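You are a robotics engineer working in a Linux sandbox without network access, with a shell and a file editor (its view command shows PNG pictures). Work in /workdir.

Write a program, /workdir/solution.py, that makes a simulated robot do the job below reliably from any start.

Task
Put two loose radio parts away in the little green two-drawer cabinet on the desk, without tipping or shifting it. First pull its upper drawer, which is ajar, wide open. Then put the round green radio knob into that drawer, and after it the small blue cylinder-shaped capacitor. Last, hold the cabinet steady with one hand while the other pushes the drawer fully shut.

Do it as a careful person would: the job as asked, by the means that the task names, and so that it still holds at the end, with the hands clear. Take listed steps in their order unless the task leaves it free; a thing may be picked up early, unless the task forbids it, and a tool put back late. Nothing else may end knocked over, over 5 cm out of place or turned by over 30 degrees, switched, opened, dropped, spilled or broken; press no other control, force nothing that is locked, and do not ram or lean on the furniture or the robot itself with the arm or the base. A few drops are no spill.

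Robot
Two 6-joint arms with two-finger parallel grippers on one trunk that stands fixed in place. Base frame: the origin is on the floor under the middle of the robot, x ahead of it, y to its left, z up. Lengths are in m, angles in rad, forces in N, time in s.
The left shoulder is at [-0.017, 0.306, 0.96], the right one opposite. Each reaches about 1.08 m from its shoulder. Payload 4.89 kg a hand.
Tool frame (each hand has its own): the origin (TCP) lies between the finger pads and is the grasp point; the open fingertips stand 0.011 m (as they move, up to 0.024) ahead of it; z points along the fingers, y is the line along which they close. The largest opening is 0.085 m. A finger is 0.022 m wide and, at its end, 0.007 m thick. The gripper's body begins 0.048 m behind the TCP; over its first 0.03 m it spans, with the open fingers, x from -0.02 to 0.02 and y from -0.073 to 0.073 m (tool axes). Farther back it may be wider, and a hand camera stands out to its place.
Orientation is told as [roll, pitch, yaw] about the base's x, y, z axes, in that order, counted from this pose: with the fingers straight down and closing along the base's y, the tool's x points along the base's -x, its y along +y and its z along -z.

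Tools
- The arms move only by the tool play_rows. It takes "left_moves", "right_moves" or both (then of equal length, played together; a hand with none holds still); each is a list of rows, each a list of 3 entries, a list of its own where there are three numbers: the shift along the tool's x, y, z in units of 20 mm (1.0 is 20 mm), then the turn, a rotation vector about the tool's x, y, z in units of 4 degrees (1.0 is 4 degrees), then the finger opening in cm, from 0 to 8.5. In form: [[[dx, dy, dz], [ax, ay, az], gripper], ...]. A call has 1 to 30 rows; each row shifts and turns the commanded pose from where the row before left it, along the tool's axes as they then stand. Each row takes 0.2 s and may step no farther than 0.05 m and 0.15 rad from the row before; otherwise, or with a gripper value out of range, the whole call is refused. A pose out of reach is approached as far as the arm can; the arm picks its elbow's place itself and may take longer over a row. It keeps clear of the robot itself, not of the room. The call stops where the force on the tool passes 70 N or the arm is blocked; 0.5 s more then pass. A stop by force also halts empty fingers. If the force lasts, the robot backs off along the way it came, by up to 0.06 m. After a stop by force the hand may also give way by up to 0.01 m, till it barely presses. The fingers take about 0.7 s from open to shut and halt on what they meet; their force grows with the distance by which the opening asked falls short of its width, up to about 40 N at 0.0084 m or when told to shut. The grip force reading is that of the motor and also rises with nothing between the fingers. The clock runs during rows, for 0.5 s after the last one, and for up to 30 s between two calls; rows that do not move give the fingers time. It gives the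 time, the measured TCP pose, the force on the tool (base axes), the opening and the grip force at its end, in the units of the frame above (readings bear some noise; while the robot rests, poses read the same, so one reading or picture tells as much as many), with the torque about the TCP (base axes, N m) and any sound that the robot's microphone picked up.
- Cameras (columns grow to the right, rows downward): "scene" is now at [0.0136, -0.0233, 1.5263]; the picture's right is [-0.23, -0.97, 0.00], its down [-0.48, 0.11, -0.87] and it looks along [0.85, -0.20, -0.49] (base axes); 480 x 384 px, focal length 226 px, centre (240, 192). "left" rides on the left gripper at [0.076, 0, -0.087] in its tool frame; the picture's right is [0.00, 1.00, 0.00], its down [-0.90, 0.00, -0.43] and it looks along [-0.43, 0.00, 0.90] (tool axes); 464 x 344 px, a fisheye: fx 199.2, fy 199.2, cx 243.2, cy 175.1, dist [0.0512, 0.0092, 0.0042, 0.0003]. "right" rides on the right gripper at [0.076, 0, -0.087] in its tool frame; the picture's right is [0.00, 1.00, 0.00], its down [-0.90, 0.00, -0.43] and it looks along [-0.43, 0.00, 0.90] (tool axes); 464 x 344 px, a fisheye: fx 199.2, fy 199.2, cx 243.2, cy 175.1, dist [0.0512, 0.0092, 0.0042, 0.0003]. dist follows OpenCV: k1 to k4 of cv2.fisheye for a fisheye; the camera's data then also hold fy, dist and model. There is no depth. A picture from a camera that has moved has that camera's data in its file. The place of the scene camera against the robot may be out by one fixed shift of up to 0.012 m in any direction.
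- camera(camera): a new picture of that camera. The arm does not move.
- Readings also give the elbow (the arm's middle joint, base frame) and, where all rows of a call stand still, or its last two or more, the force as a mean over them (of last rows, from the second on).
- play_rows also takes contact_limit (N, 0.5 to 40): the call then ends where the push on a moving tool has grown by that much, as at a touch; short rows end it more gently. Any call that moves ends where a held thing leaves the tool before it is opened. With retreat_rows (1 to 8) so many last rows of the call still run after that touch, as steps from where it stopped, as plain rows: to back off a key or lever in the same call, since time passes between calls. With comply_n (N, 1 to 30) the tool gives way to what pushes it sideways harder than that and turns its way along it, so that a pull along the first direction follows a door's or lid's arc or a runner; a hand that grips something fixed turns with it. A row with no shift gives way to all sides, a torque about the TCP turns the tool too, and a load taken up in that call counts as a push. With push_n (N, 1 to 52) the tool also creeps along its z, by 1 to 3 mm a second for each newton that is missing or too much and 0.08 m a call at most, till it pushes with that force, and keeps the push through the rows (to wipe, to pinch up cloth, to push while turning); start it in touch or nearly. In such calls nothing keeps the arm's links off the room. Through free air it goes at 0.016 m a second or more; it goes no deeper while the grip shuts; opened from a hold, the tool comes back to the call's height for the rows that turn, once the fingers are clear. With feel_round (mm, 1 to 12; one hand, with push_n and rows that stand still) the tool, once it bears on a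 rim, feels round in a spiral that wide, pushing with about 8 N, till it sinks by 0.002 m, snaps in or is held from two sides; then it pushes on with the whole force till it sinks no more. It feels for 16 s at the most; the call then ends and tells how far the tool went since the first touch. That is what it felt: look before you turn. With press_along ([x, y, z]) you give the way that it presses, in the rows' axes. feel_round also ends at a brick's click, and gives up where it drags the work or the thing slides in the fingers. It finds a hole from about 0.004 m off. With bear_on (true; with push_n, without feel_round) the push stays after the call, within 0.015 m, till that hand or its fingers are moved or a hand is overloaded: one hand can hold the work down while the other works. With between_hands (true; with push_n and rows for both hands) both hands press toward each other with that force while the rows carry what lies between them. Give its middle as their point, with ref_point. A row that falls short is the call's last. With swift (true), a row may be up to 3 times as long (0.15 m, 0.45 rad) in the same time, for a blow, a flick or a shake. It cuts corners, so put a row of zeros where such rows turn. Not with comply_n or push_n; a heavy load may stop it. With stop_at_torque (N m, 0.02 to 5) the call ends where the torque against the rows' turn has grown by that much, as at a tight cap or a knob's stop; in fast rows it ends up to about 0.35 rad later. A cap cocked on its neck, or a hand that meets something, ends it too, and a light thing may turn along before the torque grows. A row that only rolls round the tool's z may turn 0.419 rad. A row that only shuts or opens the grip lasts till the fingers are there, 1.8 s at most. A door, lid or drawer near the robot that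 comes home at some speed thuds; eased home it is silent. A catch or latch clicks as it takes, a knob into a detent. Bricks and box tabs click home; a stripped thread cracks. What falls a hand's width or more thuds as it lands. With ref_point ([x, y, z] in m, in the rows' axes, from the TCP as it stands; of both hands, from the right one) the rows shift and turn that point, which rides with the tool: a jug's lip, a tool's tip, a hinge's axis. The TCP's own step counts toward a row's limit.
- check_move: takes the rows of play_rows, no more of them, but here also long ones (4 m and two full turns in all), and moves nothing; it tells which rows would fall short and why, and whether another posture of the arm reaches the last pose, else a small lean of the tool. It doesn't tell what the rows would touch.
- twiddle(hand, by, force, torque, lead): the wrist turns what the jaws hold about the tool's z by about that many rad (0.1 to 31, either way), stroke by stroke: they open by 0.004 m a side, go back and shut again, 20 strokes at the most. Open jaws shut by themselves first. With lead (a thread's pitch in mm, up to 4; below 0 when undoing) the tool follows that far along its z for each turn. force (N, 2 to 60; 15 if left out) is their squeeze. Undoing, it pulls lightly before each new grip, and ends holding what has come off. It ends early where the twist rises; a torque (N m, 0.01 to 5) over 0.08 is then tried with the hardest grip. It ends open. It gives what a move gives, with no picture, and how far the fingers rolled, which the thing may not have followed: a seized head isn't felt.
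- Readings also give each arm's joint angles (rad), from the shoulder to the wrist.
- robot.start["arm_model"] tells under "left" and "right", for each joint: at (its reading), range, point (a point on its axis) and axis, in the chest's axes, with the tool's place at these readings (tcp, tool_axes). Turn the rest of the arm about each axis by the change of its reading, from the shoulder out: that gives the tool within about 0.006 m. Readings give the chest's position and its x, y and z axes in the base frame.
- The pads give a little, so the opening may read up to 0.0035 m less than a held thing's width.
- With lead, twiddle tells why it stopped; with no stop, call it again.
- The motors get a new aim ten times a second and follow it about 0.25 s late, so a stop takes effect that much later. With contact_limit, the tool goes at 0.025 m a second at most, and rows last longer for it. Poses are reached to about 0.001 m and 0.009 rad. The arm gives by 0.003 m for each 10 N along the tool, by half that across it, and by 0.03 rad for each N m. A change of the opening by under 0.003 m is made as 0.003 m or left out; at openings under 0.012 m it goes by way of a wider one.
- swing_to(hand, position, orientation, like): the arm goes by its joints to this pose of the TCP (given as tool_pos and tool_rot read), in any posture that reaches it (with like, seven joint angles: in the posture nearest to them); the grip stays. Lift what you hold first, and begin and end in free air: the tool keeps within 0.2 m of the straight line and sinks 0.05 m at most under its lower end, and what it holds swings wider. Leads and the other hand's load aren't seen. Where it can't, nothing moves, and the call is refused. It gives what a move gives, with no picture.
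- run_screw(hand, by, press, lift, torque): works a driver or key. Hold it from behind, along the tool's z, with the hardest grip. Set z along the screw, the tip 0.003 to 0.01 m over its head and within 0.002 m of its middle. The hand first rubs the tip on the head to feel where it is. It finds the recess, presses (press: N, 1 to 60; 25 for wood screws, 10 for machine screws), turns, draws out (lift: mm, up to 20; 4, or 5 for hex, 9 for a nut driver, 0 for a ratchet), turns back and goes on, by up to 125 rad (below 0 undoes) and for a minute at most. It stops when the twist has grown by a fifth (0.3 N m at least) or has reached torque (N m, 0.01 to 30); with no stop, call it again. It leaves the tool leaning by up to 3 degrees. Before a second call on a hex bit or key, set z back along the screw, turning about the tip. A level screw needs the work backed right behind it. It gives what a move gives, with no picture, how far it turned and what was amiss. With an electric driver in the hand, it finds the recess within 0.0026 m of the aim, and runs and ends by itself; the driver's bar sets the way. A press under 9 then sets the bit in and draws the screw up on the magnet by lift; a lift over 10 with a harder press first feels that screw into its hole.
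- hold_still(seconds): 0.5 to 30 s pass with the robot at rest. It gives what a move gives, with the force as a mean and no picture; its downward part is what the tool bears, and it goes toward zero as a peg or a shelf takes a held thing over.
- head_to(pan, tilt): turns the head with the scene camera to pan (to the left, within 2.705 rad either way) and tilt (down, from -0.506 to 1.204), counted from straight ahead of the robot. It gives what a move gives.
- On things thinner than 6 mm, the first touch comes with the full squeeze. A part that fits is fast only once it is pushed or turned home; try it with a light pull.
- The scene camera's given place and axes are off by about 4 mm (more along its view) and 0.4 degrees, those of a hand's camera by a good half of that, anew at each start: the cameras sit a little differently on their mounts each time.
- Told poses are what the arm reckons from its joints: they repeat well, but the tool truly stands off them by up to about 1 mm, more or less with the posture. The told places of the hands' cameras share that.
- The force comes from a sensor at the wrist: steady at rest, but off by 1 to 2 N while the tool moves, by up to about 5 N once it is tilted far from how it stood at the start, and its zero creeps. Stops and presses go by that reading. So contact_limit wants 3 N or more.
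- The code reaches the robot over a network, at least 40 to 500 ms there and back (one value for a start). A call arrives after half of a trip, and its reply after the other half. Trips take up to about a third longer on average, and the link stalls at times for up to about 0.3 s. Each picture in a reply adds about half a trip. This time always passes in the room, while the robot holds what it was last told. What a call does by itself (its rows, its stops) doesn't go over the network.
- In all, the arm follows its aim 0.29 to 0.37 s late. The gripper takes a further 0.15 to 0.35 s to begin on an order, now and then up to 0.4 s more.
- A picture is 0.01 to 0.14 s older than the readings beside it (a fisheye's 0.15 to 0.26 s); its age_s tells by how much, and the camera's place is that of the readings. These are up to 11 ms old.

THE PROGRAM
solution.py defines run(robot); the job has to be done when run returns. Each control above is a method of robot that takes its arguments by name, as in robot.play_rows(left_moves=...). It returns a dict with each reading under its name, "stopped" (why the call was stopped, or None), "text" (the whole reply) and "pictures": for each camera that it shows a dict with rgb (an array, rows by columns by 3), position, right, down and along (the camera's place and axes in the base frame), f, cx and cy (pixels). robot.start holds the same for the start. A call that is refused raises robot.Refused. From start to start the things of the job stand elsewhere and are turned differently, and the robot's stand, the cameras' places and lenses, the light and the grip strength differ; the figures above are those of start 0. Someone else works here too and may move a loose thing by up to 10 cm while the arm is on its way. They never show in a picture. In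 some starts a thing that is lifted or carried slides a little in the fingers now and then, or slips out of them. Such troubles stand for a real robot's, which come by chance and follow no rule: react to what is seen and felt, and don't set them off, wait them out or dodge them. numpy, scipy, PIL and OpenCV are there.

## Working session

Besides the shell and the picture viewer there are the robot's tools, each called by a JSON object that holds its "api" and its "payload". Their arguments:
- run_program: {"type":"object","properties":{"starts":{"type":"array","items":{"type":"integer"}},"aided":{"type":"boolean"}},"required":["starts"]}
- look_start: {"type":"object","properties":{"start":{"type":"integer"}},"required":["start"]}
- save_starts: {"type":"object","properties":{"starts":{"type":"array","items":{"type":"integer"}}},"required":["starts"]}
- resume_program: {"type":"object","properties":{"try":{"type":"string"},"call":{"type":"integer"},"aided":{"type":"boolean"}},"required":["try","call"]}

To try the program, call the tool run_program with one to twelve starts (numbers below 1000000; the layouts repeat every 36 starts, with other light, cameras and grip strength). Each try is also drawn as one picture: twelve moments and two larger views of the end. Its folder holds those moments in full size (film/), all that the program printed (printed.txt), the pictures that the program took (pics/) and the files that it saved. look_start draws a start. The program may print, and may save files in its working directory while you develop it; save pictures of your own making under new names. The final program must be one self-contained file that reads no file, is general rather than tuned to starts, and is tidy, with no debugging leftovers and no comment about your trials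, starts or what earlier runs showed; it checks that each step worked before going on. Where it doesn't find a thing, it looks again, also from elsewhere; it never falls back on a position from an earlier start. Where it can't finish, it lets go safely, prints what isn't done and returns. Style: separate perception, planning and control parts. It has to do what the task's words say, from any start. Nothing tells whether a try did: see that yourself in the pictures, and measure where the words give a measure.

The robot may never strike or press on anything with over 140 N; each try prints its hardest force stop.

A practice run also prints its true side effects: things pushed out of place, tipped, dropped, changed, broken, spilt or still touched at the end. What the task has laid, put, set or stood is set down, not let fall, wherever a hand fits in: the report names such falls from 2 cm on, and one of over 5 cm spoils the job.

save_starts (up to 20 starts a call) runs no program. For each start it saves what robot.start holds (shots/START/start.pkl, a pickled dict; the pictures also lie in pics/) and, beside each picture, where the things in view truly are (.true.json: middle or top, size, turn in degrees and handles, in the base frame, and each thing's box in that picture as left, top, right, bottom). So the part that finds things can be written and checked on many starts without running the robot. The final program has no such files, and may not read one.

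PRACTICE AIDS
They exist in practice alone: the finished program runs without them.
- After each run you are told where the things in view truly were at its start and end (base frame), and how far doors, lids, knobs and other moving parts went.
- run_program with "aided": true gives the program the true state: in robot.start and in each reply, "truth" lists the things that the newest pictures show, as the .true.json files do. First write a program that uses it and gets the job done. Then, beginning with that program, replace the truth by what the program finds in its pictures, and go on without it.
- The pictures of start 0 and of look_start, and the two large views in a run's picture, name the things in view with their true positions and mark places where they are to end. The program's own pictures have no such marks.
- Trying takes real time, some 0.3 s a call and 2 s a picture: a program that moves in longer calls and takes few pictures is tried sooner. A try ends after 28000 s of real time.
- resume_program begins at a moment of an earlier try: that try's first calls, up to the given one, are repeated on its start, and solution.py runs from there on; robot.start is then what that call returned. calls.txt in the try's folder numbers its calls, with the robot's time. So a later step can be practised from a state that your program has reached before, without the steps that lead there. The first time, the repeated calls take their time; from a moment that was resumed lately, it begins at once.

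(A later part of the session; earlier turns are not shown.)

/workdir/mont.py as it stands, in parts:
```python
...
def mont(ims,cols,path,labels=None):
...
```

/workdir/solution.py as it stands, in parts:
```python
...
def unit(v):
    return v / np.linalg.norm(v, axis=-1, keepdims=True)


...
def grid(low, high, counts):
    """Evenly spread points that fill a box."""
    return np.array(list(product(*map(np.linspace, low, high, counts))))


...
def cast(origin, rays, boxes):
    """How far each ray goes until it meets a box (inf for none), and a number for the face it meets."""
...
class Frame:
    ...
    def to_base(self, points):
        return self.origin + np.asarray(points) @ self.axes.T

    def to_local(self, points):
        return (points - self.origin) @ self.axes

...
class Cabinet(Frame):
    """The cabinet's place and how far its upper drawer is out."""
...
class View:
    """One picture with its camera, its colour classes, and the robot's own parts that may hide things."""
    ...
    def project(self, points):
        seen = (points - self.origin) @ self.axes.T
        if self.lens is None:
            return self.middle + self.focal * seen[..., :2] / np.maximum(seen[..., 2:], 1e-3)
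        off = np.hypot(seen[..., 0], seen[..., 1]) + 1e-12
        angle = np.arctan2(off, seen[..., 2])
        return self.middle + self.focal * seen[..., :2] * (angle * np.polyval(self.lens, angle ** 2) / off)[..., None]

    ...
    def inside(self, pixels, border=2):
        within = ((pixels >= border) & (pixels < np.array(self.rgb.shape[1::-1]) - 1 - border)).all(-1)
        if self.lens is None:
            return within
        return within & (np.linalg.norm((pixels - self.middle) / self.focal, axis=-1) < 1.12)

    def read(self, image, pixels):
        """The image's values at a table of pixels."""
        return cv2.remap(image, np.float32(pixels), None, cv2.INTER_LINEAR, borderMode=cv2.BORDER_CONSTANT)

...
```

{"api": "run_program", "payload": {"starts": [522891,823324,810562,346017,940796,939007,911495,866114,490987,778403,904881,948296]}}

```text
start 522891: the program ran to its end; ended at 483 s after 123 calls; force stops 0; side effects: none; picture: runs/032_start522891/film.png
truly, at the start (base frame, m): upper card file drawer middle [0.704, -0.42, 0.869], slid to 0.025 (shut 0.0, open 0.116); radio knob middle [1.031, -0.211, 0.743], turned 5.0 degrees; inside of the upper card file drawer top [0.716, -0.415, 0.846], turned -69.0 degrees; capacitor middle [0.73, -0.15, 0.755], turned -90.0 degrees; card file middle [0.748, -0.403, 0.835], turned -69.0 degrees
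truly, at the end (base frame, m): upper card file drawer middle [0.727, -0.411, 0.869], slid to 0.0 (shut 0.0, open 0.116); radio knob middle [0.695, -0.438, 0.855], turned 120.0 degrees; inside of the upper card file drawer top [0.739, -0.407, 0.846], turned -69.0 degrees; card file middle [0.748, -0.403, 0.835], turned -69.0 degrees
truly, parts that move: upper card file drawer slides from 0 (shut) to 116 (open) mm: 25 at the start, -0 to 111.5 on the way, 0 at the end; lower card file drawer slides from 0 (shut) to 116 (open) mm: 0 at the start, 0 to 0 on the way, 0 at the end; weather board reset key slides from 0 (shut) to 3 (open) mm: -0 at the start, -0 to -0 on the way, -0 at the end; desk light switch turns from 0 (shut) to 44 (open) degrees: 44 at the start, 44 to 44 on the way, 44 at the end; adding machine total key slides from 0 (shut) to 3 (open) mm: -0 at the start, -0 to -0 on the way, -0 at the end; adding machine minus key slides from 0 (shut) to 3 (open) mm: -0 at the start, -0 to -0 on the way, -0 at the end; adding machine plus key slides from 0 (shut) to 3 (open) mm: -0 at the start, -0 to -0 on the way, -0 at the end; adding machine three key slides from 0 (shut) to 3 (open) mm: -0 at the start, -0 to -0 on the way, -0 at the end
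Trying again: the capacitor is no longer where it was.
Done: both parts are in the drawer, and it is shut.

start 823324: the program ran to its end; ended at 319 s after 98 calls; force stops 0; side effects: none; picture: runs/032_start823324/film.png
truly, at the start (base frame, m): upper card file drawer middle [0.671, -0.392, 0.869], slid to 0.025 (shut 0.0, open 0.116); radio knob middle [0.752, -0.242, 0.743], turned 82.0 degrees; capacitor middle [0.73, -0.15, 0.755], turned -90.0 degrees; card file middle [0.715, -0.409, 0.835], turned -112.0 degrees
truly, at the end (base frame, m): upper card file drawer middle [0.694, -0.401, 0.869], slid to 0.0 (shut 0.0, open 0.116); card file middle [0.715, -0.409, 0.835], turned -112.0 degrees
truly, parts that move: upper card file drawer slides from 0 (shut) to 116 (open) mm: 25 at the start, -0 to 110.1 on the way, 0 at the end; lower card file drawer slides from 0 (shut) to 116 (open) mm: 0 at the start, 0 to 0 on the way, 0 at the end; weather board reset key slides from 0 (shut) to 3 (open) mm: -0 at the start, -0 to -0 on the way, -0 at the end; desk light switch turns from 0 (shut) to 44 (open) degrees: 44 at the start, 44 to 44 on the way, 44 at the end; adding machine total key slides from 0 (shut) to 3 (open) mm: -0 at the start, -0 to -0 on the way, -0 at the end; adding machine three key slides from 0 (shut) to 3 (open) mm: -0 at the start, -0 to -0 on the way, -0 at the end; adding machine minus key slides from 0 (shut) to 3 (open) mm: -0 at the start, -0 to -0 on the way, -0 at the end; swivel chair seat turns from 0 (shut) to 360 (open) degrees: 0 at the start, 0 to 0 on the way, 0 at the end
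Done: both parts are in the drawer, and it is shut.

start 810562: the program ran to its end; ended at 685 s after 246 calls; force stops 0; side effects: none; picture: runs/032_start810562/film.png
truly, at the start (base frame, m): upper card file drawer middle [0.745, -0.394, 0.869], slid to 0.025 (shut 0.0, open 0.116); capacitor middle [0.73, -0.15, 0.755], turned -90.0 degrees; card file middle [0.79, -0.379, 0.835], turned -72.0 degrees
truly, at the end (base frame, m): upper card file drawer middle [0.77, -0.385, 0.869], slid to 0.0 (shut 0.0, open 0.116); inside of the upper card file drawer top [0.782, -0.382, 0.846], turned -72.0 degrees; card file middle [0.791, -0.379, 0.835], turned -72.0 degrees
truly, parts that move: upper card file drawer slides from 0 (shut) to 116 (open) mm: 25 at the start, -0 to 109.9 on the way, 0 at the end; lower card file drawer slides from 0 (shut) to 116 (open) mm: 0 at the start, 0 to 0 on the way, 0 at the end; weather board reset key slides from 0 (shut) to 3 (open) mm: -0 at the start, -0 to -0 on the way, -0 at the end; desk light switch turns from 0 (shut) to 44 (open) degrees: 44 at the start, 44 to 44 on the way, 44 at the end; adding machine minus key slides from 0 (shut) to 3 (open) mm: -0 at the start, -0 to -0 on the way, -0 at the end; adding machine plus key slides from 0 (shut) to 3 (open) mm: -0 at the start, -0 to -0 on the way, -0 at the end; adding machine total key slides from 0 (shut) to 3 (open) mm: -0 at the start, -0 to -0 on the way, -0 at the end; adding machine six key slides from 0 (shut) to 3 (open) mm: -0 at the start, -0 to -0 on the way, -0 at the end
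Trying again: the knob is not in the fingers.
Done: both parts are in the drawer, and it is shut.

start 346017: the program ran to its end; ended at 1018 s after 356 calls; force stops 0; side effects: knob was dropped, not set down; radio knob was let fall 14 cm into its place; picture: runs/032_start346017/film.png
truly, at the start (base frame, m): upper card file drawer middle [0.775, -0.29, 0.869], slid to 0.025 (shut 0.0, open 0.116); capacitor middle [0.73, -0.15, 0.755], turned -90.0 degrees; card file middle [0.769, -0.337, 0.835], turned 173.0 degrees
truly, at the end (base frame, m): upper card file drawer middle [0.785, -0.204, 0.869], slid to 0.1122 (shut 0.0, open 0.116); inside of the upper card file drawer top [0.784, -0.216, 0.846], turned 173.0 degrees; capacitor middle [0.73, -0.15, 0.755], turned -90.0 degrees; card file middle [0.769, -0.337, 0.835], turned 173.0 degrees
truly, parts that move: upper card file drawer slides from 0 (shut) to 116 (open) mm: 25 at the start, 25 to 112.2 on the way, 112.2 at the end; lower card file drawer slides from 0 (shut) to 116 (open) mm: 0 at the start, 0 to 0 on the way, 0 at the end; desk light switch turns from 0 (shut) to 44 (open) degrees: 44 at the start, 44 to 44 on the way, 44 at the end; adding machine total key slides from 0 (shut) to 3 (open) mm: -0 at the start, -0 to -0 on the way, -0 at the end; adding machine minus key slides from 0 (shut) to 3 (open) mm: -0 at the start, -0 to -0 on the way, -0 at the end; adding machine three key slides from 0 (shut) to 3 (open) mm: -0 at the start, -0 to -0 on the way, -0 at the end; adding machine clear key slides from 0 (shut) to 3 (open) mm: -0 at the start, -0 to -0 on the way, -0 at the end; adding machine six key slides from 0 (shut) to 3 (open) mm: -0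 at the start, -0 to -0 on the way, -0 at the end
Trying again: the knob is not in the fingers.
Trying again: the knob is not in the fingers.
Trying again: the knob is nowhere to be seen.
Trying again: the knob is nowhere to be seen.
Trying again: the knob is nowhere to be seen.
Trying again: the knob is nowhere to be seen.
Trying again: the knob is nowhere to be seen.
Trying again: the knob is nowhere to be seen.
Not done: put the knob in, put the capacitor in, shut the drawer.

start 940796: the program ran to its end; ended at 362 s after 104 calls; force stops 0; side effects: none; picture: runs/032_start940796/film.png
truly, at the start (base frame, m): upper card file drawer middle [0.762, -0.339, 0.869], slid to 0.025 (shut 0.0, open 0.116); capacitor middle [0.73, -0.15, 0.755], turned -90.0 degrees; card file middle [0.759, -0.386, 0.835], turned 176.0 degrees
truly, at the end (base frame, m): upper card file drawer middle [0.76, -0.364, 0.869], slid to 0.0 (shut 0.0, open 0.116); radio knob middle [0.744, -0.394, 0.855], turned -165.0 degrees; capacitor middle [0.763, -0.357, 0.861], turned -46.0 degrees; card file middle [0.759, -0.386, 0.835], turned 176.0 degrees
truly, parts that move: upper card file drawer slides from 0 (shut) to 116 (open) mm: 25 at the start, -0 to 109 on the way, 0 at the end; lower card file drawer slides from 0 (shut) to 116 (open) mm: 0 at the start, 0 to 0 on the way, 0 at the end; weather board reset key slides from 0 (shut) to 3 (open) mm: -0 at the start, -0 to -0 on the way, -0 at the end; desk light switch turns from 0 (shut) to 44 (open) degrees: 44 at the start, 44 to 44 on the way, 44 at the end; adding machine total key slides from 0 (shut) to 3 (open) mm: -0 at the start, -0 to -0 on the way, -0 at the end; adding machine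 minus key slides from 0 (shut) to 3 (open) mm: -0 at the start, -0 to -0 on the way, -0 at the end; adding machine three key slides from 0 (shut) to 3 (open) mm: -0 at the start, -0 to -0 on the way, -0 at the end; adding machine plus key slides from 0 (shut) to 3 (open) mm: -0 at the start, -0 to -0 on the way, -0 at the end
Trying again: the capacitor is no longer where it was.
Done: both parts are in the drawer, and it is shut.

start 939007: the program ran to its end; ended at 368 s after 110 calls; force stops 0; side effects: none; picture: runs/032_start939007/film.png
truly, at the start (base frame, m): upper card file drawer middle [0.718, -0.49, 0.869], slid to 0.025 (shut 0.0, open 0.116); radio knob middle [0.704, -0.305, 0.743], turned -27.0 degrees; capacitor middle [0.73, -0.2, 0.755], turned -90.0 degrees; card file middle [0.72, -0.443, 0.835], turned -3.0 degrees
truly, at the end (base frame, m): upper card file drawer middle [0.719, -0.466, 0.869], slid to 0.0 (shut 0.0, open 0.116); radio knob middle [0.708, -0.439, 0.855], turned -74.0 degrees; capacitor middle [0.724, -0.478, 0.861], turned 102.0 degrees; card file middle [0.72, -0.443, 0.835], turned -3.0 degrees
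truly, parts that move: upper card file drawer slides from 0 (shut) to 116 (open) mm: 25 at the start, -0 to 111.1 on the way, 0 at the end; desk light switch turns from 0 (shut) to 44 (open) degrees: 44 at the start, 44 to 44 on the way, 44 at the end; lower card file drawer slides from 0 (shut) to 116 (open) mm: 0 at the start, 0 to 0 on the way, 0 at the end; keyboard one key slides from 0 (shut) to 3 (open) mm: -0 at the start, -0 to -0 on the way, -0 at the end; weather board reset key slides from 0 (shut) to 3 (open) mm: -0 at the start, -0 to -0 on the way, -0 at the end; adding machine clear key slides from 0 (shut) to 3 (open) mm: -0 at the start, -0 to -0 on the way, -0 at the end; adding machine two key slides from 0 (shut) to 3 (open) mm: -0 at the start, -0 to -0 on the way, -0 at the end; adding machine zero key slides from 0 (shut) to 3 (open) mm: -0 at the start, -0 to -0 on the way, -0 at the end
Trying again: the capacitor is no longer where it was.
Done: both parts are in the drawer, and it is shut.

start 911495: the program ran to its end; ended at 515 s after 180 calls; force stops 0; side effects: none; picture: runs/032_start911495/film.png
truly, at the start (base frame, m): upper card file drawer middle [0.659, -0.387, 0.869], slid to 0.025 (shut 0.0, open 0.116); inside of the upper card file drawer top [0.668, -0.378, 0.846], turned -48.0 degrees; capacitor middle [0.73, -0.15, 0.755], turned -90.0 degrees; card file middle [0.694, -0.355, 0.835], turned -48.0 degrees
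truly, at the end (base frame, m): upper card file drawer middle [0.677, -0.37, 0.869], slid to 0.0 (shut 0.0, open 0.116); card file middle [0.694, -0.355, 0.835], turned -48.0 degrees
truly, parts that move: upper card file drawer slides from 0 (shut) to 116 (open) mm: 25 at the start, -0 to 113 on the way, 0 at the end; lower card file drawer slides from 0 (shut) to 116 (open) mm: 0 at the start, 0 to 0 on the way, 0 at the end; desk light switch turns from 0 (shut) to 44 (open) degrees: 44 at the start, 44 to 44 on the way, 44 at the end; desk window left casement turns from 0 (shut) to 104 (open) degrees: 0 at the start, 0 to 0 on the way, 0 at the end; adding machine plus key slides from 0 (shut) to 3 (open) mm: -0 at the start, -0 to -0 on the way, -0 at the end; adding machine minus key slides from 0 (shut) to 3 (open) mm: -0 at the start, -0 to -0 on the way, -0 at the end; adding machine total key slides from 0 (shut) to 3 (open) mm: -0 at the start, -0 to -0 on the way, -0 at the end; adding machine nine key slides from 0 (shut) to 3 (open) mm: -0 at the start, -0 to -0 on the way, -0 at the end
Done: both parts are in the drawer, and it is shut.

start 866114: the program ran to its end; ended at 334 s after 100 calls; force stops 0; side effects: none; picture: runs/032_start866114/film.png
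truly, at the start (base frame, m): upper card file drawer middle [0.721, -0.289, 0.869], slid to 0.025 (shut 0.0, open 0.116); radio knob middle [1.049, -0.191, 0.743], turned -10.0 degrees; capacitor middle [0.78, -0.15, 0.755], turned -90.0 degrees; card file middle [0.719, -0.336, 0.835], turned 178.0 degrees
truly, at the end (base frame, m): upper card file drawer middle [0.72, -0.314, 0.869], slid to 0.0 (shut 0.0, open 0.116); inside of the upper card file drawer top [0.719, -0.327, 0.846], turned 178.0 degrees; card file middle [0.719, -0.336, 0.835], turned 178.0 degrees
truly, parts that move: upper card file drawer slides from 0 (shut) to 116 (open) mm: 25 at the start, -0 to 111.6 on the way, 0 at the end; lower card file drawer slides from 0 (shut) to 116 (open) mm: 0 at the start, 0 to 0 on the way, 0 at the end; desk light switch turns from 0 (shut) to 44 (open) degrees: 44 at the start, 44 to 44 on the way, 44 at the end; adding machine total key slides from 0 (shut) to 3 (open) mm: -0 at the start, -0 to -0 on the way, -0 at the end; adding machine three key slides from 0 (shut) to 3 (open) mm: -0 at the start, -0 to -0 on the way, -0 at the end; adding machine clear key slides from 0 (shut) to 3 (open) mm: -0 at the start, -0 to -0 on the way, -0 at the end; adding machine minus key slides from 0 (shut) to 3 (open) mm: -0 at the start, -0 to -0 on the way, -0 at the end; adding machine plus key slides from 0 (shut) to 3 (open) mm: -0 at the start, -0 to -0 on the way, -0 at the end
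Done: both parts are in the drawer, and it is shut.

start 490987: the program ran to its end; ended at 305 s after 97 calls; force stops 0; side effects: none; picture: runs/032_start490987/film.png
truly, at the start (base frame, m): upper card file drawer middle [0.718, -0.49, 0.869], slid to 0.025 (shut 0.0, open 0.116); capacitor middle [0.73, -0.2, 0.755], turned -90.0 degrees; card file middle [0.72, -0.443, 0.835], turned -2.0 degrees
truly, at the end (base frame, m): upper card file drawer middle [0.719, -0.465, 0.869], slid to 0.0 (shut 0.0, open 0.116); capacitor middle [0.733, -0.451, 0.861], turned -70.0 degrees; card file middle [0.72, -0.443, 0.835], turned -3.0 degrees
truly, parts that move: upper card file drawer slides from 0 (shut) to 116 (open) mm: 25 at the start, -0 to 110.2 on the way, 0 at the end; lower card file drawer slides from 0 (shut) to 116 (open) mm: 0 at the start, 0 to 0 on the way, 0 at the end; weather board reset key slides from 0 (shut) to 3 (open) mm: -0 at the start, -0 to -0 on the way, -0 at the end; desk light switch turns from 0 (shut) to 44 (open) degrees: 44 at the start, 44 to 44 on the way, 44 at the end; keyboard one key slides from 0 (shut) to 3 (open) mm: -0 at the start, -0 to -0 on the way, -0 at the end; keyboard q key slides from 0 (shut) to 3 (open) mm: -0 at the start, -0 to -0 on the way, -0 at the end; adding machine three key slides from 0 (shut) to 3 (open) mm: -0 at the start, -0 to -0 on the way, -0 at the end; adding machine clear key slides from 0 (shut) to 3 (open) mm: -0 at the start, -0 to -0 on the way, -0 at the end
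Done: both parts are in the drawer, and it is shut.

start 778403: the program ran to its end; ended at 547 s after 193 calls; force stops 0; side effects: none; picture: runs/032_start778403/film.png
truly, at the start (base frame, m): upper card file drawer middle [0.659, -0.387, 0.869], slid to 0.025 (shut 0.0, open 0.116); inside of the upper card file drawer top [0.668, -0.378, 0.846], turned -48.0 degrees; capacitor middle [0.73, -0.15, 0.755], turned -90.0 degrees; card file middle [0.694, -0.355, 0.835], turned -48.0 degrees
truly, at the end (base frame, m): upper card file drawer middle [0.677, -0.37, 0.869], slid to 0.0 (shut 0.0, open 0.116); capacitor middle [0.673, -0.39, 0.861], turned -49.0 degrees; card file middle [0.694, -0.355, 0.835], turned -48.0 degrees
truly, parts that move: upper card file drawer slides from 0 (shut) to 116 (open) mm: 25 at the start, -0 to 111.6 on the way, 0 at the end; lower card file drawer slides from 0 (shut) to 116 (open) mm: 0 at the start, 0 to 0 on the way, 0 at the end; desk light switch turns from 0 (shut) to 44 (open) degrees: 44 at the start, 44 to 44 on the way, 44 at the end; adding machine plus key slides from 0 (shut) to 3 (open) mm: -0 at the start, -0 to -0 on the way, -0 at the end; adding machine minus key slides from 0 (shut) to 3 (open) mm: -0 at the start, -0 to -0 on the way, -0 at the end; adding machine total key slides from 0 (shut) to 3 (open) mm: -0 at the start, -0 to -0 on the way, -0 at the end; adding machine nine key slides from 0 (shut) to 3 (open) mm: -0 at the start, -0 to -0 on the way, -0 at the end; adding machine six key slides from 0 (shut) to 3 (open) mm: -0 at the start, -0 to -0 on the way, -0 at the end
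Trying again: the knob is not in the fingers.
Done: both parts are in the drawer, and it is shut.

start 904881: the program ran to its end; ended at 313 s after 98 calls; force stops 0; side effects: none; picture: runs/032_start904881/film.png
truly, at the start (base frame, m): upper card file drawer middle [0.775, -0.29, 0.869], slid to 0.025 (shut 0.0, open 0.116); capacitor middle [0.73, -0.15, 0.755], turned -90.0 degrees; card file middle [0.769, -0.337, 0.835], turned 173.0 degrees
truly, at the end (base frame, m): upper card file drawer middle [0.772, -0.315, 0.869], slid to 0.0 (shut 0.0, open 0.116); inside of the upper card file drawer top [0.77, -0.328, 0.846], turned 173.0 degrees; card file middle [0.769, -0.337, 0.835], turned 173.0 degrees
truly, parts that move: upper card file drawer slides from 0 (shut) to 116 (open) mm: 25 at the start, -0 to 110.8 on the way, 0 at the end; lower card file drawer slides from 0 (shut) to 116 (open) mm: 0 at the start, 0 to 0 on the way, 0 at the end; desk light switch turns from 0 (shut) to 44 (open) degrees: 44 at the start, 44 to 44 on the way, 44 at the end; adding machine total key slides from 0 (shut) to 3 (open) mm: -0 at the start, -0 to -0 on the way, -0 at the end; adding machine minus key slides from 0 (shut) to 3 (open) mm: -0 at the start, -0 to -0 on the way, -0 at the end; adding machine three key slides from 0 (shut) to 3 (open) mm: -0 at the start, -0 to -0 on the way, -0 at the end; adding machine clear key slides from 0 (shut) to 3 (open) mm: -0 at the start, -0 to -0 on the way, -0 at the end; adding machine six key slides from 0 (shut) to 3 (open) mm: -0 at the start, -0 to -0 on the way, -0 at the end
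Done: both parts are in the drawer, and it is shut.

start 948296: the program ran to its end; ended at 313 s after 97 calls; force stops 0; side effects: none; picture: runs/032_start948296/film.png
truly, at the start (base frame, m): upper card file drawer middle [0.67, -0.312, 0.869], slid to 0.025 (shut 0.0, open 0.116); capacitor middle [0.73, -0.15, 0.755], turned -90.0 degrees; card file middle [0.689, -0.355, 0.835], turned -157.0 degrees
truly, at the end (base frame, m): upper card file drawer middle [0.68, -0.335, 0.869], slid to 0.0 (shut 0.0, open 0.116); inside of the upper card file drawer top [0.685, -0.346, 0.846], turned -157.0 degrees; card file middle [0.689, -0.355, 0.835], turned -157.0 degrees
truly, parts that move: upper card file drawer slides from 0 (shut) to 116 (open) mm: 25 at the start, -0 to 111.1 on the way, 0 at the end; lower card file drawer slides from 0 (shut) to 116 (open) mm: 0 at the start, 0 to 0 on the way, 0 at the end; desk light switch turns from 0 (shut) to 44 (open) degrees: 44 at the start, 44 to 44 on the way, 44 at the end; adding machine total key slides from 0 (shut) to 3 (open) mm: -0 at the start, -0 to -0 on the way, -0 at the end; adding machine minus key slides from 0 (shut) to 3 (open) mm: -0 at the start, -0 to -0 on the way, -0 at the end; adding machine plus key slides from 0 (shut) to 3 (open) mm: -0 at the start, -0 to -0 on the way, -0 at the end; adding machine three key slides from 0 (shut) to 3 (open) mm: -0 at the start, -0 to -0 on the way, -0 at the end; adding machine six key slides from 0 (shut) to 3 (open) mm: -0 at the start, -0 to -0 on the way, -0 at the end
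Done: both parts are in the drawer, and it is shut.
```

```bash
cd /workdir; cmp solution.py final_v1.py && echo same; ls runs/032_start346017 runs/032_start346017/film; ls runs/032_start346017/pics | grep -c png; cut -c1-260 runs/032_start346017/calls.txt | sed -n 1,130p
```

```text
same
runs/032_start346017:
calls.txt
film
film.png
pics
printed.txt
solution.py

runs/032_start346017/film:
00_0s.png
01_39s.png
02_82s.png
03_113s.png
04_172s.png
05_228s.png
06_330s.png
07_415s.png
08_582s.png
09_721s.png
10_947s.png
11_1018s.png
148
1 6.6 s play_rows
2 6.7 s camera
3 13.5 s play_rows
4 13.6 s camera
5 19.6 s play_rows
6 19.7 s camera
7 38.5 s play_rows
8 43.5 s play_rows
9 47.9 s play_rows
10 48.0 s camera
11 50.5 s play_rows
12 53.4 s play_rows
13 56.2 s play_rows
14 56.3 s camera
15 59.5 s play_rows
16 62.8 s play_rows
17 69.5 s play_rows
18 71.1 s play_rows
19 72.1 s play_rows
20 74.3 s play_rows
21 75.3 s play_rows
22 76.7 s play_rows
23 81.7 s play_rows
24 84.7 s play_rows
25 84.8 s camera
26 90.7 s play_rows
27 90.8 s camera
28 97.3 s play_rows
29 97.4 s camera
30 105.7 s play_rows
31 113.4 s play_rows
32 115.0 s play_rows
33 115.2 s camera
34 117.7 s play_rows
35 121.3 s play_rows
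36 124.7 s play_rows
37 126.1 s play_rows
38 127.4 s play_rows
39 128.6 s play_rows
40 132.2 s play_rows
41 138.2 s play_rows
42 138.3 s camera
43 142.5 s play_rows
44 142.6 s camera
45 145.2 s play_rows
46 145.3 s camera
47 153.4 s play_rows
48 159.9 s play_rows
49 162.7 s play_rows
50 162.8 s camera
51 165.4 s play_rows
52 169.0 s play_rows
53 172.0 s play_rows
54 173.4 s play_rows
55 174.6 s play_rows
56 176.2 s play_rows
57 179.3 s play_rows
58 184.9 s play_rows
59 186.7 s play_rows
60 192.7 s play_rows
61 192.8 s camera
62 196.8 s play_rows
63 196.9 s camera
64 204.8 s play_rows
65 206.3 s play_rows
66 206.4 s camera
67 211.6 s play_rows
68 211.7 s camera
69 215.7 s play_rows
70 215.8 s camera
71 221.0 s play_rows
72 221.1 s camera
73 227.5 s play_rows
74 227.6 s camera
75 232.1 s play_rows
76 232.2 s camera
77 237.6 s play_rows
78 237.7 s camera
79 243.3 s play_rows
80 243.4 s camera
81 246.6 s play_rows
82 246.7 s camera
83 254.6 s play_rows
84 256.6 s play_rows
85 256.7 s camera
86 264.5 s play_rows
87 267.3 s play_rows
88 267.4 s camera
89 272.6 s play_rows
90 272.7 s camera
91 280.6 s play_rows
92 280.7 s camera
93 283.3 s play_rows
94 283.4 s camera
95 291.2 s play_rows
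96 293.0 s play_rows
97 293.1 s camera
98 301.1 s play_rows
99 302.9 s play_rows
100 303.0 s camera
101 309.5 s play_rows
102 309.6 s camera
103 316.9 s play_rows
104 317.0 s camera
105 322.2 s play_rows
106 322.3 s camera
107 330.1 s play_rows
108 330.2 s camera
109 336.6 s play_rows
110 336.8 s camera
111 344.7 s play_rows
112 348.6 s play_rows
113 348.7 s camera
114 351.7 s play_rows
115 351.8 s camera
116 358.3 s play_rows
117 358.4 s camera
118 363.6 s play_rows
119 363.8 s camera
120 370.9 s play_rows
121 374.1 s play_rows
122 374.2 s camera
123 380.0 s play_rows
124 380.1 s camera
125 385.3 s play_rows
126 385.4 s camera
127 388.6 s play_rows
128 388.7 s camera
129 392.1 s play_rows
130 392.2 s camera
```

View /workdir/runs/032_start346017/film.png

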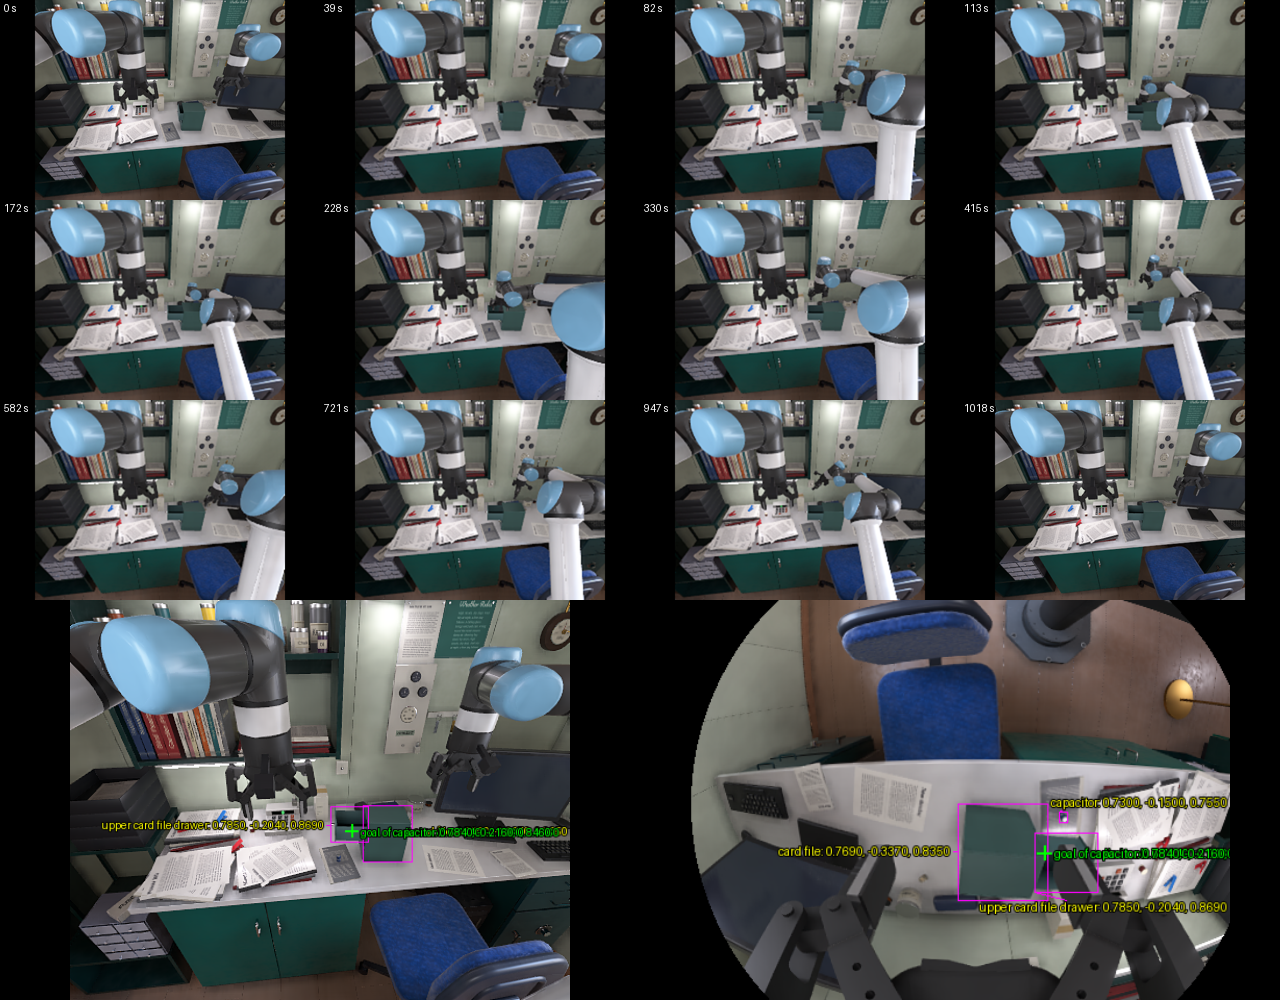

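```bash
cd /workdir; ls runs/032_start346017/pics | grep png | head -30; cat mont.py; cat t_pics.py | head -40; cat runs/032_start346017/printed.txt
```

```text
000_left.png
000_right.png
000_scene.png
003_right.png
006_right.png
009_right.png
015_right.png
020_left.png
035_right.png
038_right.png
041_right.png
047_right.png
059_right.png
061_right.png
063_right.png
069_right.png
082_right.png
085_right.png
088_right.png
091_right.png
093_right.png
095_right.png
098_right.png
100_right.png
102_right.png
105_right.png
107_right.png
111_right.png
114_right.png
117_right.png
import sys,pickle,numpy as np,cv2
def mont(ims,cols,path,labels=None):
    h=max(i.shape[0] for i in ims);w=max(i.shape[1] for i in ims)
    rows=(len(ims)+cols-1)//cols
    M=np.zeros((rows*h,cols*w,3),np.uint8)
    for k,i in enumerate(ims):
        if i.ndim==2: i=np.dstack([i]*3)
        i=np.ascontiguousarray(i).copy()
        if labels: cv2.putText(i,str(labels[k]),(4,16),0,0.55,(255,255,0),2)
        M[k//cols*h:k//cols*h+i.shape[0],k%cols*w:k%cols*w+i.shape[1]]=i
    cv2.imwrite(path,M[:,:,::-1])
if __name__=='__main__':
    cam=sys.argv[1]; S=[int(a) for a in sys.argv[3:]]
    mont([pickle.load(open(f'shots/{s}/start.pkl','rb'))['pictures'][cam]['rgb'] for s in S],3,sys.argv[2],S)
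import sys,pickle,cv2,numpy as np
sh=pickle.load(open(f'runs/{sys.argv[1]}/shots.pkl','rb'))
ims=[cv2.putText(cv2.resize(np.array(sh[int(i)]['pic']['rgb'],np.uint8),(464,344)),i,(5,25),0,0.8,(255,255,0),2) for i in sys.argv[2:]]
while len(ims)%3: ims.append(ims[0]*0)
cv2.imwrite('v/a.png',np.vstack([np.hstack(ims[i:i+3]) for i in range(0,len(ims),3)])[...,::-1])
Trying again: the knob is not in the fingers.
Trying again: the knob is not in the fingers.
Trying again: the knob is nowhere to be seen.
Trying again: the knob is nowhere to be seen.
Trying again: the knob is nowhere to be seen.
Trying again: the knob is nowhere to be seen.
Trying again: the knob is nowhere to be seen.
Trying again: the knob is nowhere to be seen.
Not done: put the knob in, put the capacitor in, shut the drawer.
```

```bash
cd /workdir; cat > t_mm.py <<'E'
import sys,cv2,glob
from mont import mont
d=glob.glob(f'runs/{sys.argv[1]}*/pics')[0]
fs=[glob.glob(f'{d}/{int(n):03d}_*.png')[0] for n in sys.argv[2:]]
mont([cv2.imread(f)[...,::-1] for f in fs],3,'v/a.png',[f.split('/')[-1] for f in fs])
E
python t_mm.py 032_start346017 47 59 61 63 69 82 85 88 91
```

```text
(no output)
```

View /workdir/v/a.png

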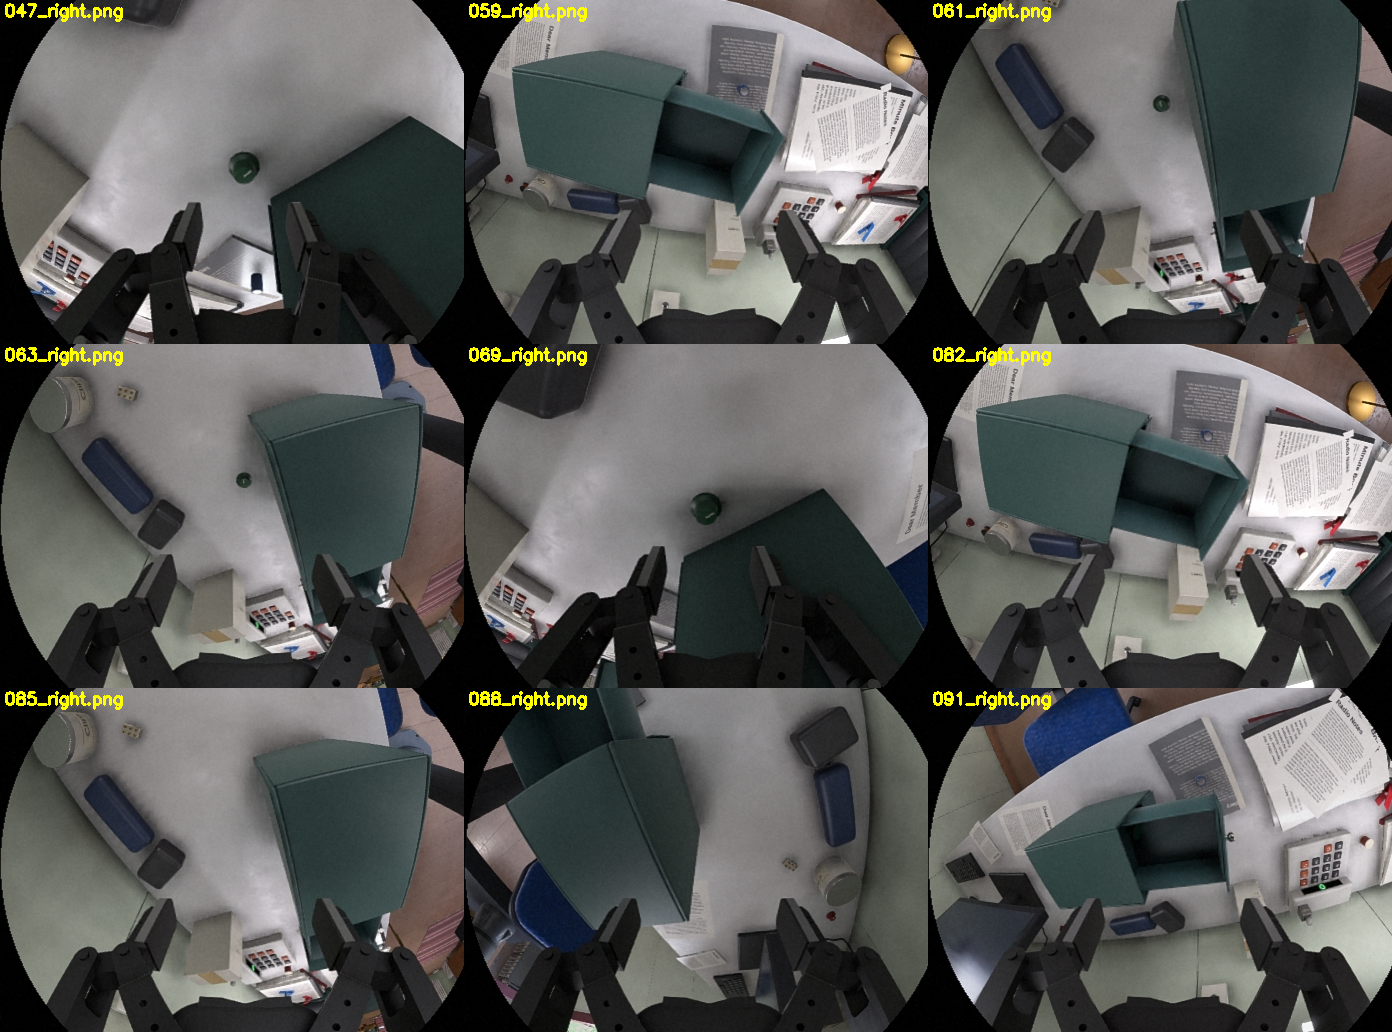

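```bash
cd /workdir; cat > t_dr.py <<'E'
import sys,cv2,glob,json,numpy as np
import solution as S
from mont import mont
d='runs/032_start346017/pics'
cab=S.Cabinet(0.769,-0.337,np.radians(173-90),0.112)
def load(f):
    j=json.load(open(f[:-4]+'.json')); j['rgb']=cv2.imread(f)[...,::-1]
    return j
out=[];lab=[]
fs=sorted(glob.glob(d+'/*_right.png'))
print(open(fs[5][:-4]+'.json').read())
for f in fs:
    if int(f.split('/')[-1][:3])<59: continue
    v=S.View(load(f),(np.full((1,3),9.),np.zeros(1)))
    pts=cab.to_base(S.grid([0.06,-0.04,0.118],[0.18,0.04,0.118],(13,9,1)))
    rays=S.unit(pts-v.origin); dist=np.linalg.norm(pts-v.origin,axis=1)
    vis=(S.cast(cab.to_local(v.origin),rays@cab.axes,cab.sheets)[0]>dist)&v.inside(v.project(pts))
    rear=vis.reshape(13,9)[:2].mean()
    if vis.mean()>0.55 or rear>0.4:
        c=v.project(cab.to_base([0.12,0,0.13])); im=cv2.getRectSubPix(cv2.imread(f)[...,::-1].copy(),(130,130),tuple(map(float,c)))
        im=np.uint8(np.clip((im/255.)**0.7*400,0,255))
        out.append(cv2.resize(im,(300,300),interpolation=cv2.INTER_CUBIC)); lab.append(f"{f.split('/')[-1][:3]} {vis.mean():.2f} {rear:.2f}")
print(len(out))
mont(out[:20],5,'v/a.png',lab)
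E
export OMP_NUM_THREADS=1 OPENBLAS_NUM_THREADS=1; timeout 300 python t_dr.py
```

```text
{"position": [0.7461, -0.2777, 1.2129], "right": [-0.8264, 0.5553, -0.093], "down": [0.5206, 0.8165, 0.2494], "along": [0.2144, 0.1577, -0.964], "f": 199.2, "cx": 243.2, "cy": 175.1, "fy": 199.2, "dist": [0.0512, 0.0092, 0.0042, 0.0003], "model": "fisheye", "age_s": 0.211}
22
```

View /workdir/v/a.png

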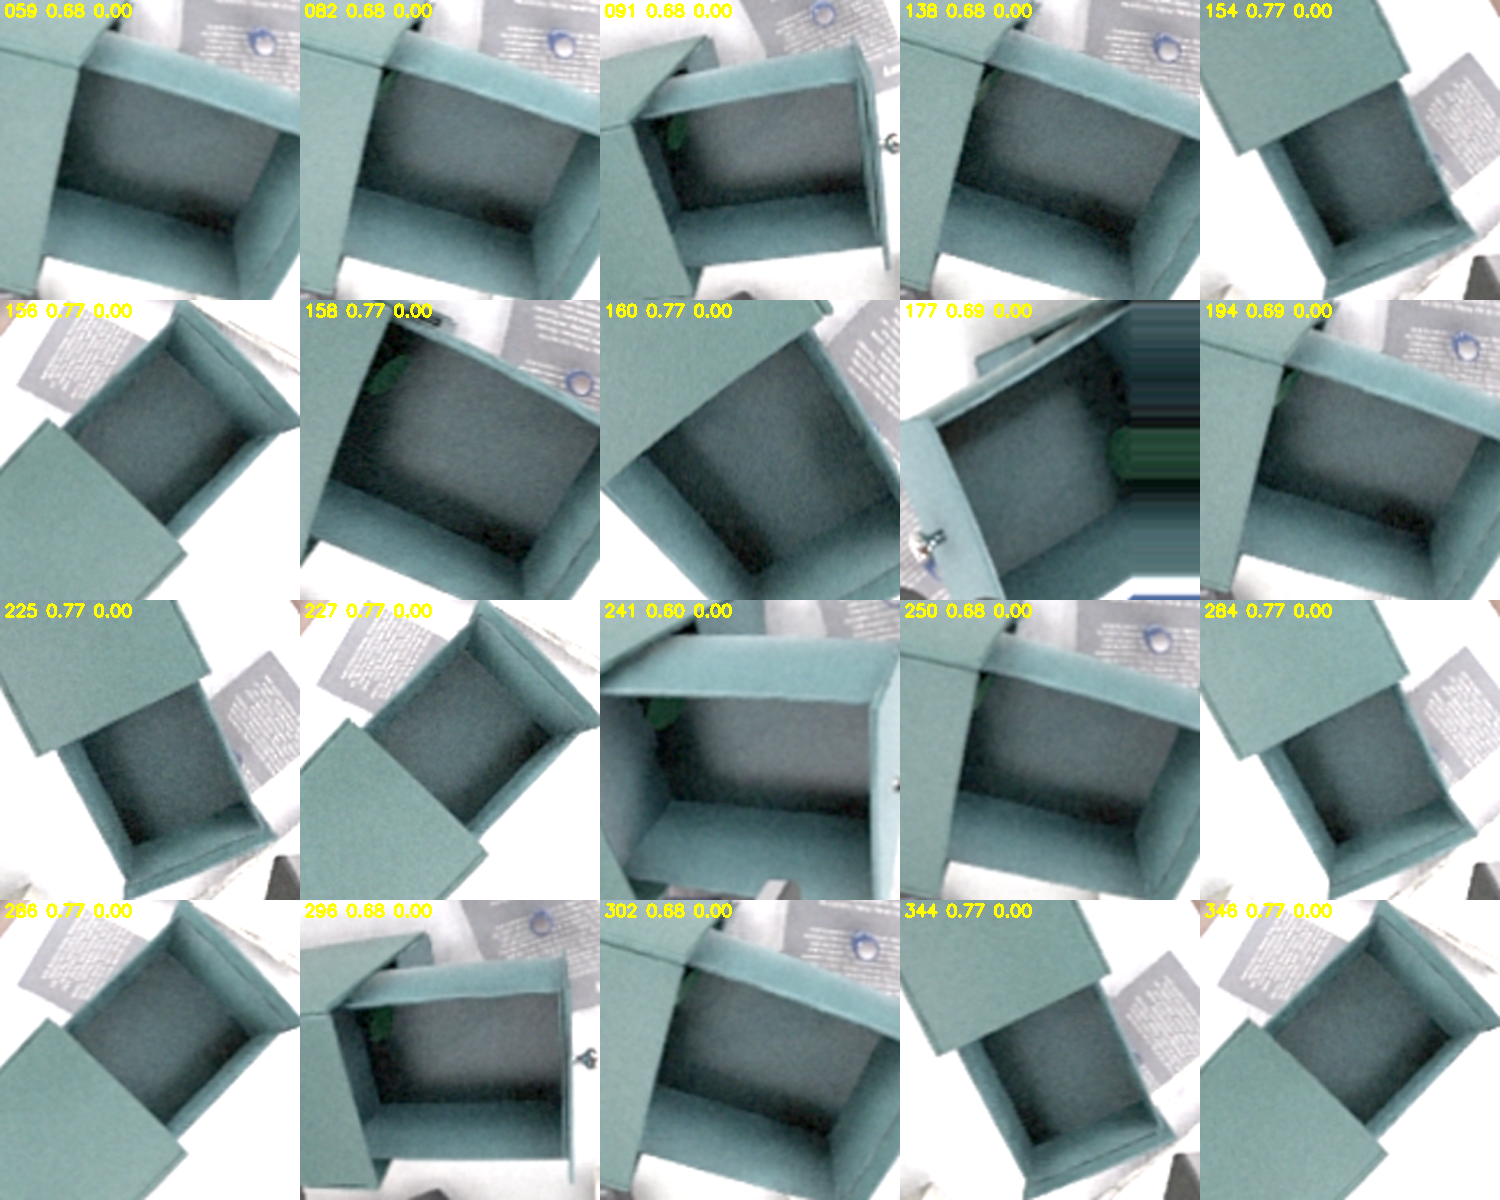

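```bash
cd /workdir; cat src/dev_log.py; cat lg2.sh; cat build.py; cat ed.py; ls runs | sed 's/_start.*//' | sort | uniq -c | tr '\n' ' '
```

```text
# ---------------- development logging (not part of the final program) ----------------
import pickle as _pk, time as _tm, traceback as _tb
np.set_printoptions(precision=4, suppress=True, linewidth=220)
_L = open("log.txt", "w"); _T = {}; _SHOTS = []; _J = {}; _t0 = _tm.time()
class _Late(BaseException): pass
import threading as _th, os as _os
_LIMIT = 4200
def _kill(): print("WATCHDOG", file=_L, flush=True); _os._exit(3)
_W = _th.Timer(_LIMIT + 300, _kill); _W.daemon = True; _W.start()
def _log(*a):
    if _tm.time() - _t0 > _LIMIT and not _J.get("late"): _J["late"] = 1; raise _Late()
    r = _J["body"].reading if "body" in _J else {}
    print("%6.1f" % r.get("time_s", 0), *a, file=_L, flush=True)
def _truecab():
    t, d = _T.get("card file"), _T.get("upper card file drawer")
    if not t or not d: return None
    h, c = np.array(d["handles"][0]), np.array(t["centre"])
    return Cabinet(c[0], c[1], np.angle(np.exp(1j * np.arctan2(*(h - c)[1::-1])) + np.exp(1j * np.radians(t["yaw"] - 90))), d["now"])
def _cerr(c):
    t = _truecab()
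    if t is None: return c.state
    return "err", np.r_[t.to_local(c.origin)[:2] * 1e3, np.degrees((c.yaw - t.yaw + np.pi) % (2 * np.pi) - np.pi), (c.slide - t.slide) * 1e3].round(1), "true", t.state
def _perr(p):
    t = _T.get("radio knob" if p.kind is KNOB else "capacitor")
    return (p.kind.name, p.centre, "up" if p.axis[2] > .99 else p.axis) + (("err", ((p.centre - t["centre"]) * 1e3).round(1), "tilt", t.get("tilt")) if t else ())
class _Robot:
    def __init__(s, r): s.r, s.start, s.Refused = r, r.start, r.Refused; s.upd(r.start)
    def upd(s, x):
        for t in x.get("truth", []): _T[t["name"]] = t
    def camera(s, camera):
        x = s.r.camera(camera=camera); s.upd(x); b = _J["body"]; w = _J.get("world")
        _SHOTS.append(dict(cam=camera, pic=x["pictures"][camera], truth=dict(_T), reading={k: v for k, v in b.reading.items() if k not in ("pictures", "truth")},
                           mount=b.mounts[camera].copy(), cab=w and w.cabinet.state, desk=w and (*w.desk.origin[:2], w.desk.yaw), who=[f.name for f in _tb.extract_stack()[-6:-2]]))
        _log("  picture", len(_SHOTS) - 1, camera); return x
    def head_to(s, **k): return s.r.head_to(**k)
    def swing_to(s, **k):
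        x = s.r.swing_to(**k); s.upd(x); h = k["hand"]
        _log("     swing", h, np.array(k["like"]), "->", x[h + "_joint angles"], x["stopped"]); return x
    def play_rows(s, **k):
        x = s.r.play_rows(**k); s.upd(x); h = "left" if "left_moves" in k else "right"
        _log("     rows", h, len(k[h + "_moves"]), {a: b for a, b in k.items() if "moves" not in a and a != "press_along"}, x[h + "_tool_pos"], "F", x.get(h + "_mean force", x[h + "_force"]),
             "oF", x[OTHER[h] + "_force"], "w", x[h + "_width"], (x["stopped"] or "")[:110], x.get("heard") or "", *(["J", x[h + "_joint angles"], "knob", _T.get("radio knob", {}).get("centre")] if "draw_near" in [f.name for f in _tb.extract_stack()] else []))
        return x
def _wrap(owner, name, show):
    f = getattr(owner, name) if owner else globals()[name]
    def g(*a, **k):
        out = f(*a, **k); show(out, *a, **k); return out
    setattr(owner, name, g) if owner else globals().__setitem__(name, g)
def _enter(owner, name):
    f = getattr(owner, name)
    def g(*a, **k):
        _log(">>", name, *[x.name for x in a[1:] if isinstance(x, Kind)], "(real %.0f)" % (_tm.time() - _t0))
        try: return f(*a, **k)
        except Trouble as e: _log("!!", name, e); raise
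    setattr(owner, name, g)
for _n in "sight search_on hold_cabinet measure_cabinet confirm_cabinet find inspect ready_pair pull_drawer push_drawer draw_near pick_up set_down set_aside withdraw".split(): _enter(Job, _n)
_wrap(Body, "__init__", lambda o, s, *a: _J.update(body=s))
_wrap(World, "__init__", lambda o, s, *a: (_J.update(world=s), _log("desk", s.desk.origin, s.desk.yaw)))
_wrap(None, "fit_cabinet", lambda o, v, *a: _log("   fit_cab", len(v), "%.2f" % o[2], *_cerr(o[0]), *([(o[1] * 1e3).round(1)] if len(v) > 2 else [])))
_wrap(None, "fit_part", lambda o, v, *a: _log("   fit_part", len(v), "%.2f" % o[1], *_perr(o[0])))
_wrap(World, "put", lambda o, s, p, t=1: _log("   put %.2f" % t, *_perr(p)))
_wrap(Planner, "plan", lambda p, *a: _log("   plan", p.hand, type(p.motion).__name__, "c%.1f m%.2f" % (p.cost, p.margin), p.choice.round(3)))
_wrap(Planner, "adapt", lambda p, *a: _log("   adapt", p.hand, type(p.motion).__name__, "c%.1f m%.2f" % (p.cost, p.margin), p.choice.round(3)))
_run = run
def run(robot):
    try: _run(_Robot(robot))
    except (Exception, _Late): _log(_tb.format_exc()); print(_tb.format_exc()[-600:])
    finally: _pk.dump(_SHOTS, open("shots.pkl", "wb")); print("pictures", len(_SHOTS), "real %.0f s" % (_tm.time() - _t0))
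ATTEMPTS = 5
#!/bin/bash
grep -v "fit_cab 1\|swing \|plan left Grasp c[0-9][0-9][0-9]" runs/$1/log.txt | grep -v "rows .* {} " | sed -e 's/true \[[^]]*\]//' -e 's/ oF \[[^]]*\]//' -e 's/; the commanded pose now//' -e 's/the force on the tool changed by as much as was asked/TOUCH/' -e "s/{'contact_limit': /cl/" -e 's/ J \[[^]]*\]//' -e 's/   */ /g' | cut -c1-170
import sys,dev
s=dev.source()
if 'final' not in sys.argv: s+=open('/workdir/src/dev_log.py').read()
open('/workdir/solution.py','w').write(s); compile(s,'solution.py','exec'); print(len(s.splitlines()),'lines')
def sub(f,a,b):
    import glob
    f=glob.glob(f'/workdir/src/{f}*.py')[0]
    s=open(f).read(); assert s.count(a)==1,(f,a,s.count(a)); open(f,'w').write(s.replace(a,b))
def between(f,a,b,new):
    import glob
    f=glob.glob(f'/workdir/src/{f}*.py')[0]
    s=open(f).read(); assert s.count(a)==1,(f,a,s.count(a)); i=s.index(a); j=s.index(b,i+len(a)) if b else len(s); open(f,'w').write(s[:i]+new+s[j:])
      1 002       1 004       2 005       1 006       1 007       1 008       2 009       6 010       1 011       1 012       1 013       2 014       2 015       2 016       1 017       6 018       1 019       6 020       6 021       2 022       1 023       1 024       2 025       1 026       4 027       4 028       8 029       8 030      12 031      12 032 
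```

```bash
cd /workdir; grep -l "not in the fingers" runs/*/printed.txt | wc -l; for f in $(grep -l "not in the fingers" runs/*/printed.txt); do echo "$f $(grep -c 'Trying again.*not in the fingers' $f) $(grep 'Trying again.*not in the fingers' $f | awk '{print $4}' | tr '\n' ' ')"; done
```

```text
21
runs/009_start4/printed.txt 1 knob 
runs/010_start1/printed.txt 1 knob 
runs/010_start29/printed.txt 1 capacitor 
runs/018_start18/printed.txt 1 knob 
runs/018_start29/printed.txt 2 knob knob 
runs/021_start17/printed.txt 1 knob 
runs/021_start21/printed.txt 1 knob 
runs/021_start26/printed.txt 1 knob 
runs/025_start12/printed.txt 1 capacitor 
runs/027_start11/printed.txt 1 capacitor 
runs/027_start31/printed.txt 3 knob knob knob 
runs/028_start11/printed.txt 1 capacitor 
runs/028_start31/printed.txt 1 knob 
runs/029_start0/printed.txt 1 capacitor 
runs/029_start4/printed.txt 1 capacitor 
runs/030_start24/printed.txt 1 capacitor 
runs/031_start180471/printed.txt 1 capacitor 
runs/031_start2995/printed.txt 1 knob 
runs/032_start346017/printed.txt 2 knob knob 
runs/032_start778403/printed.txt 1 knob 
runs/032_start810562/printed.txt 1 knob 
```

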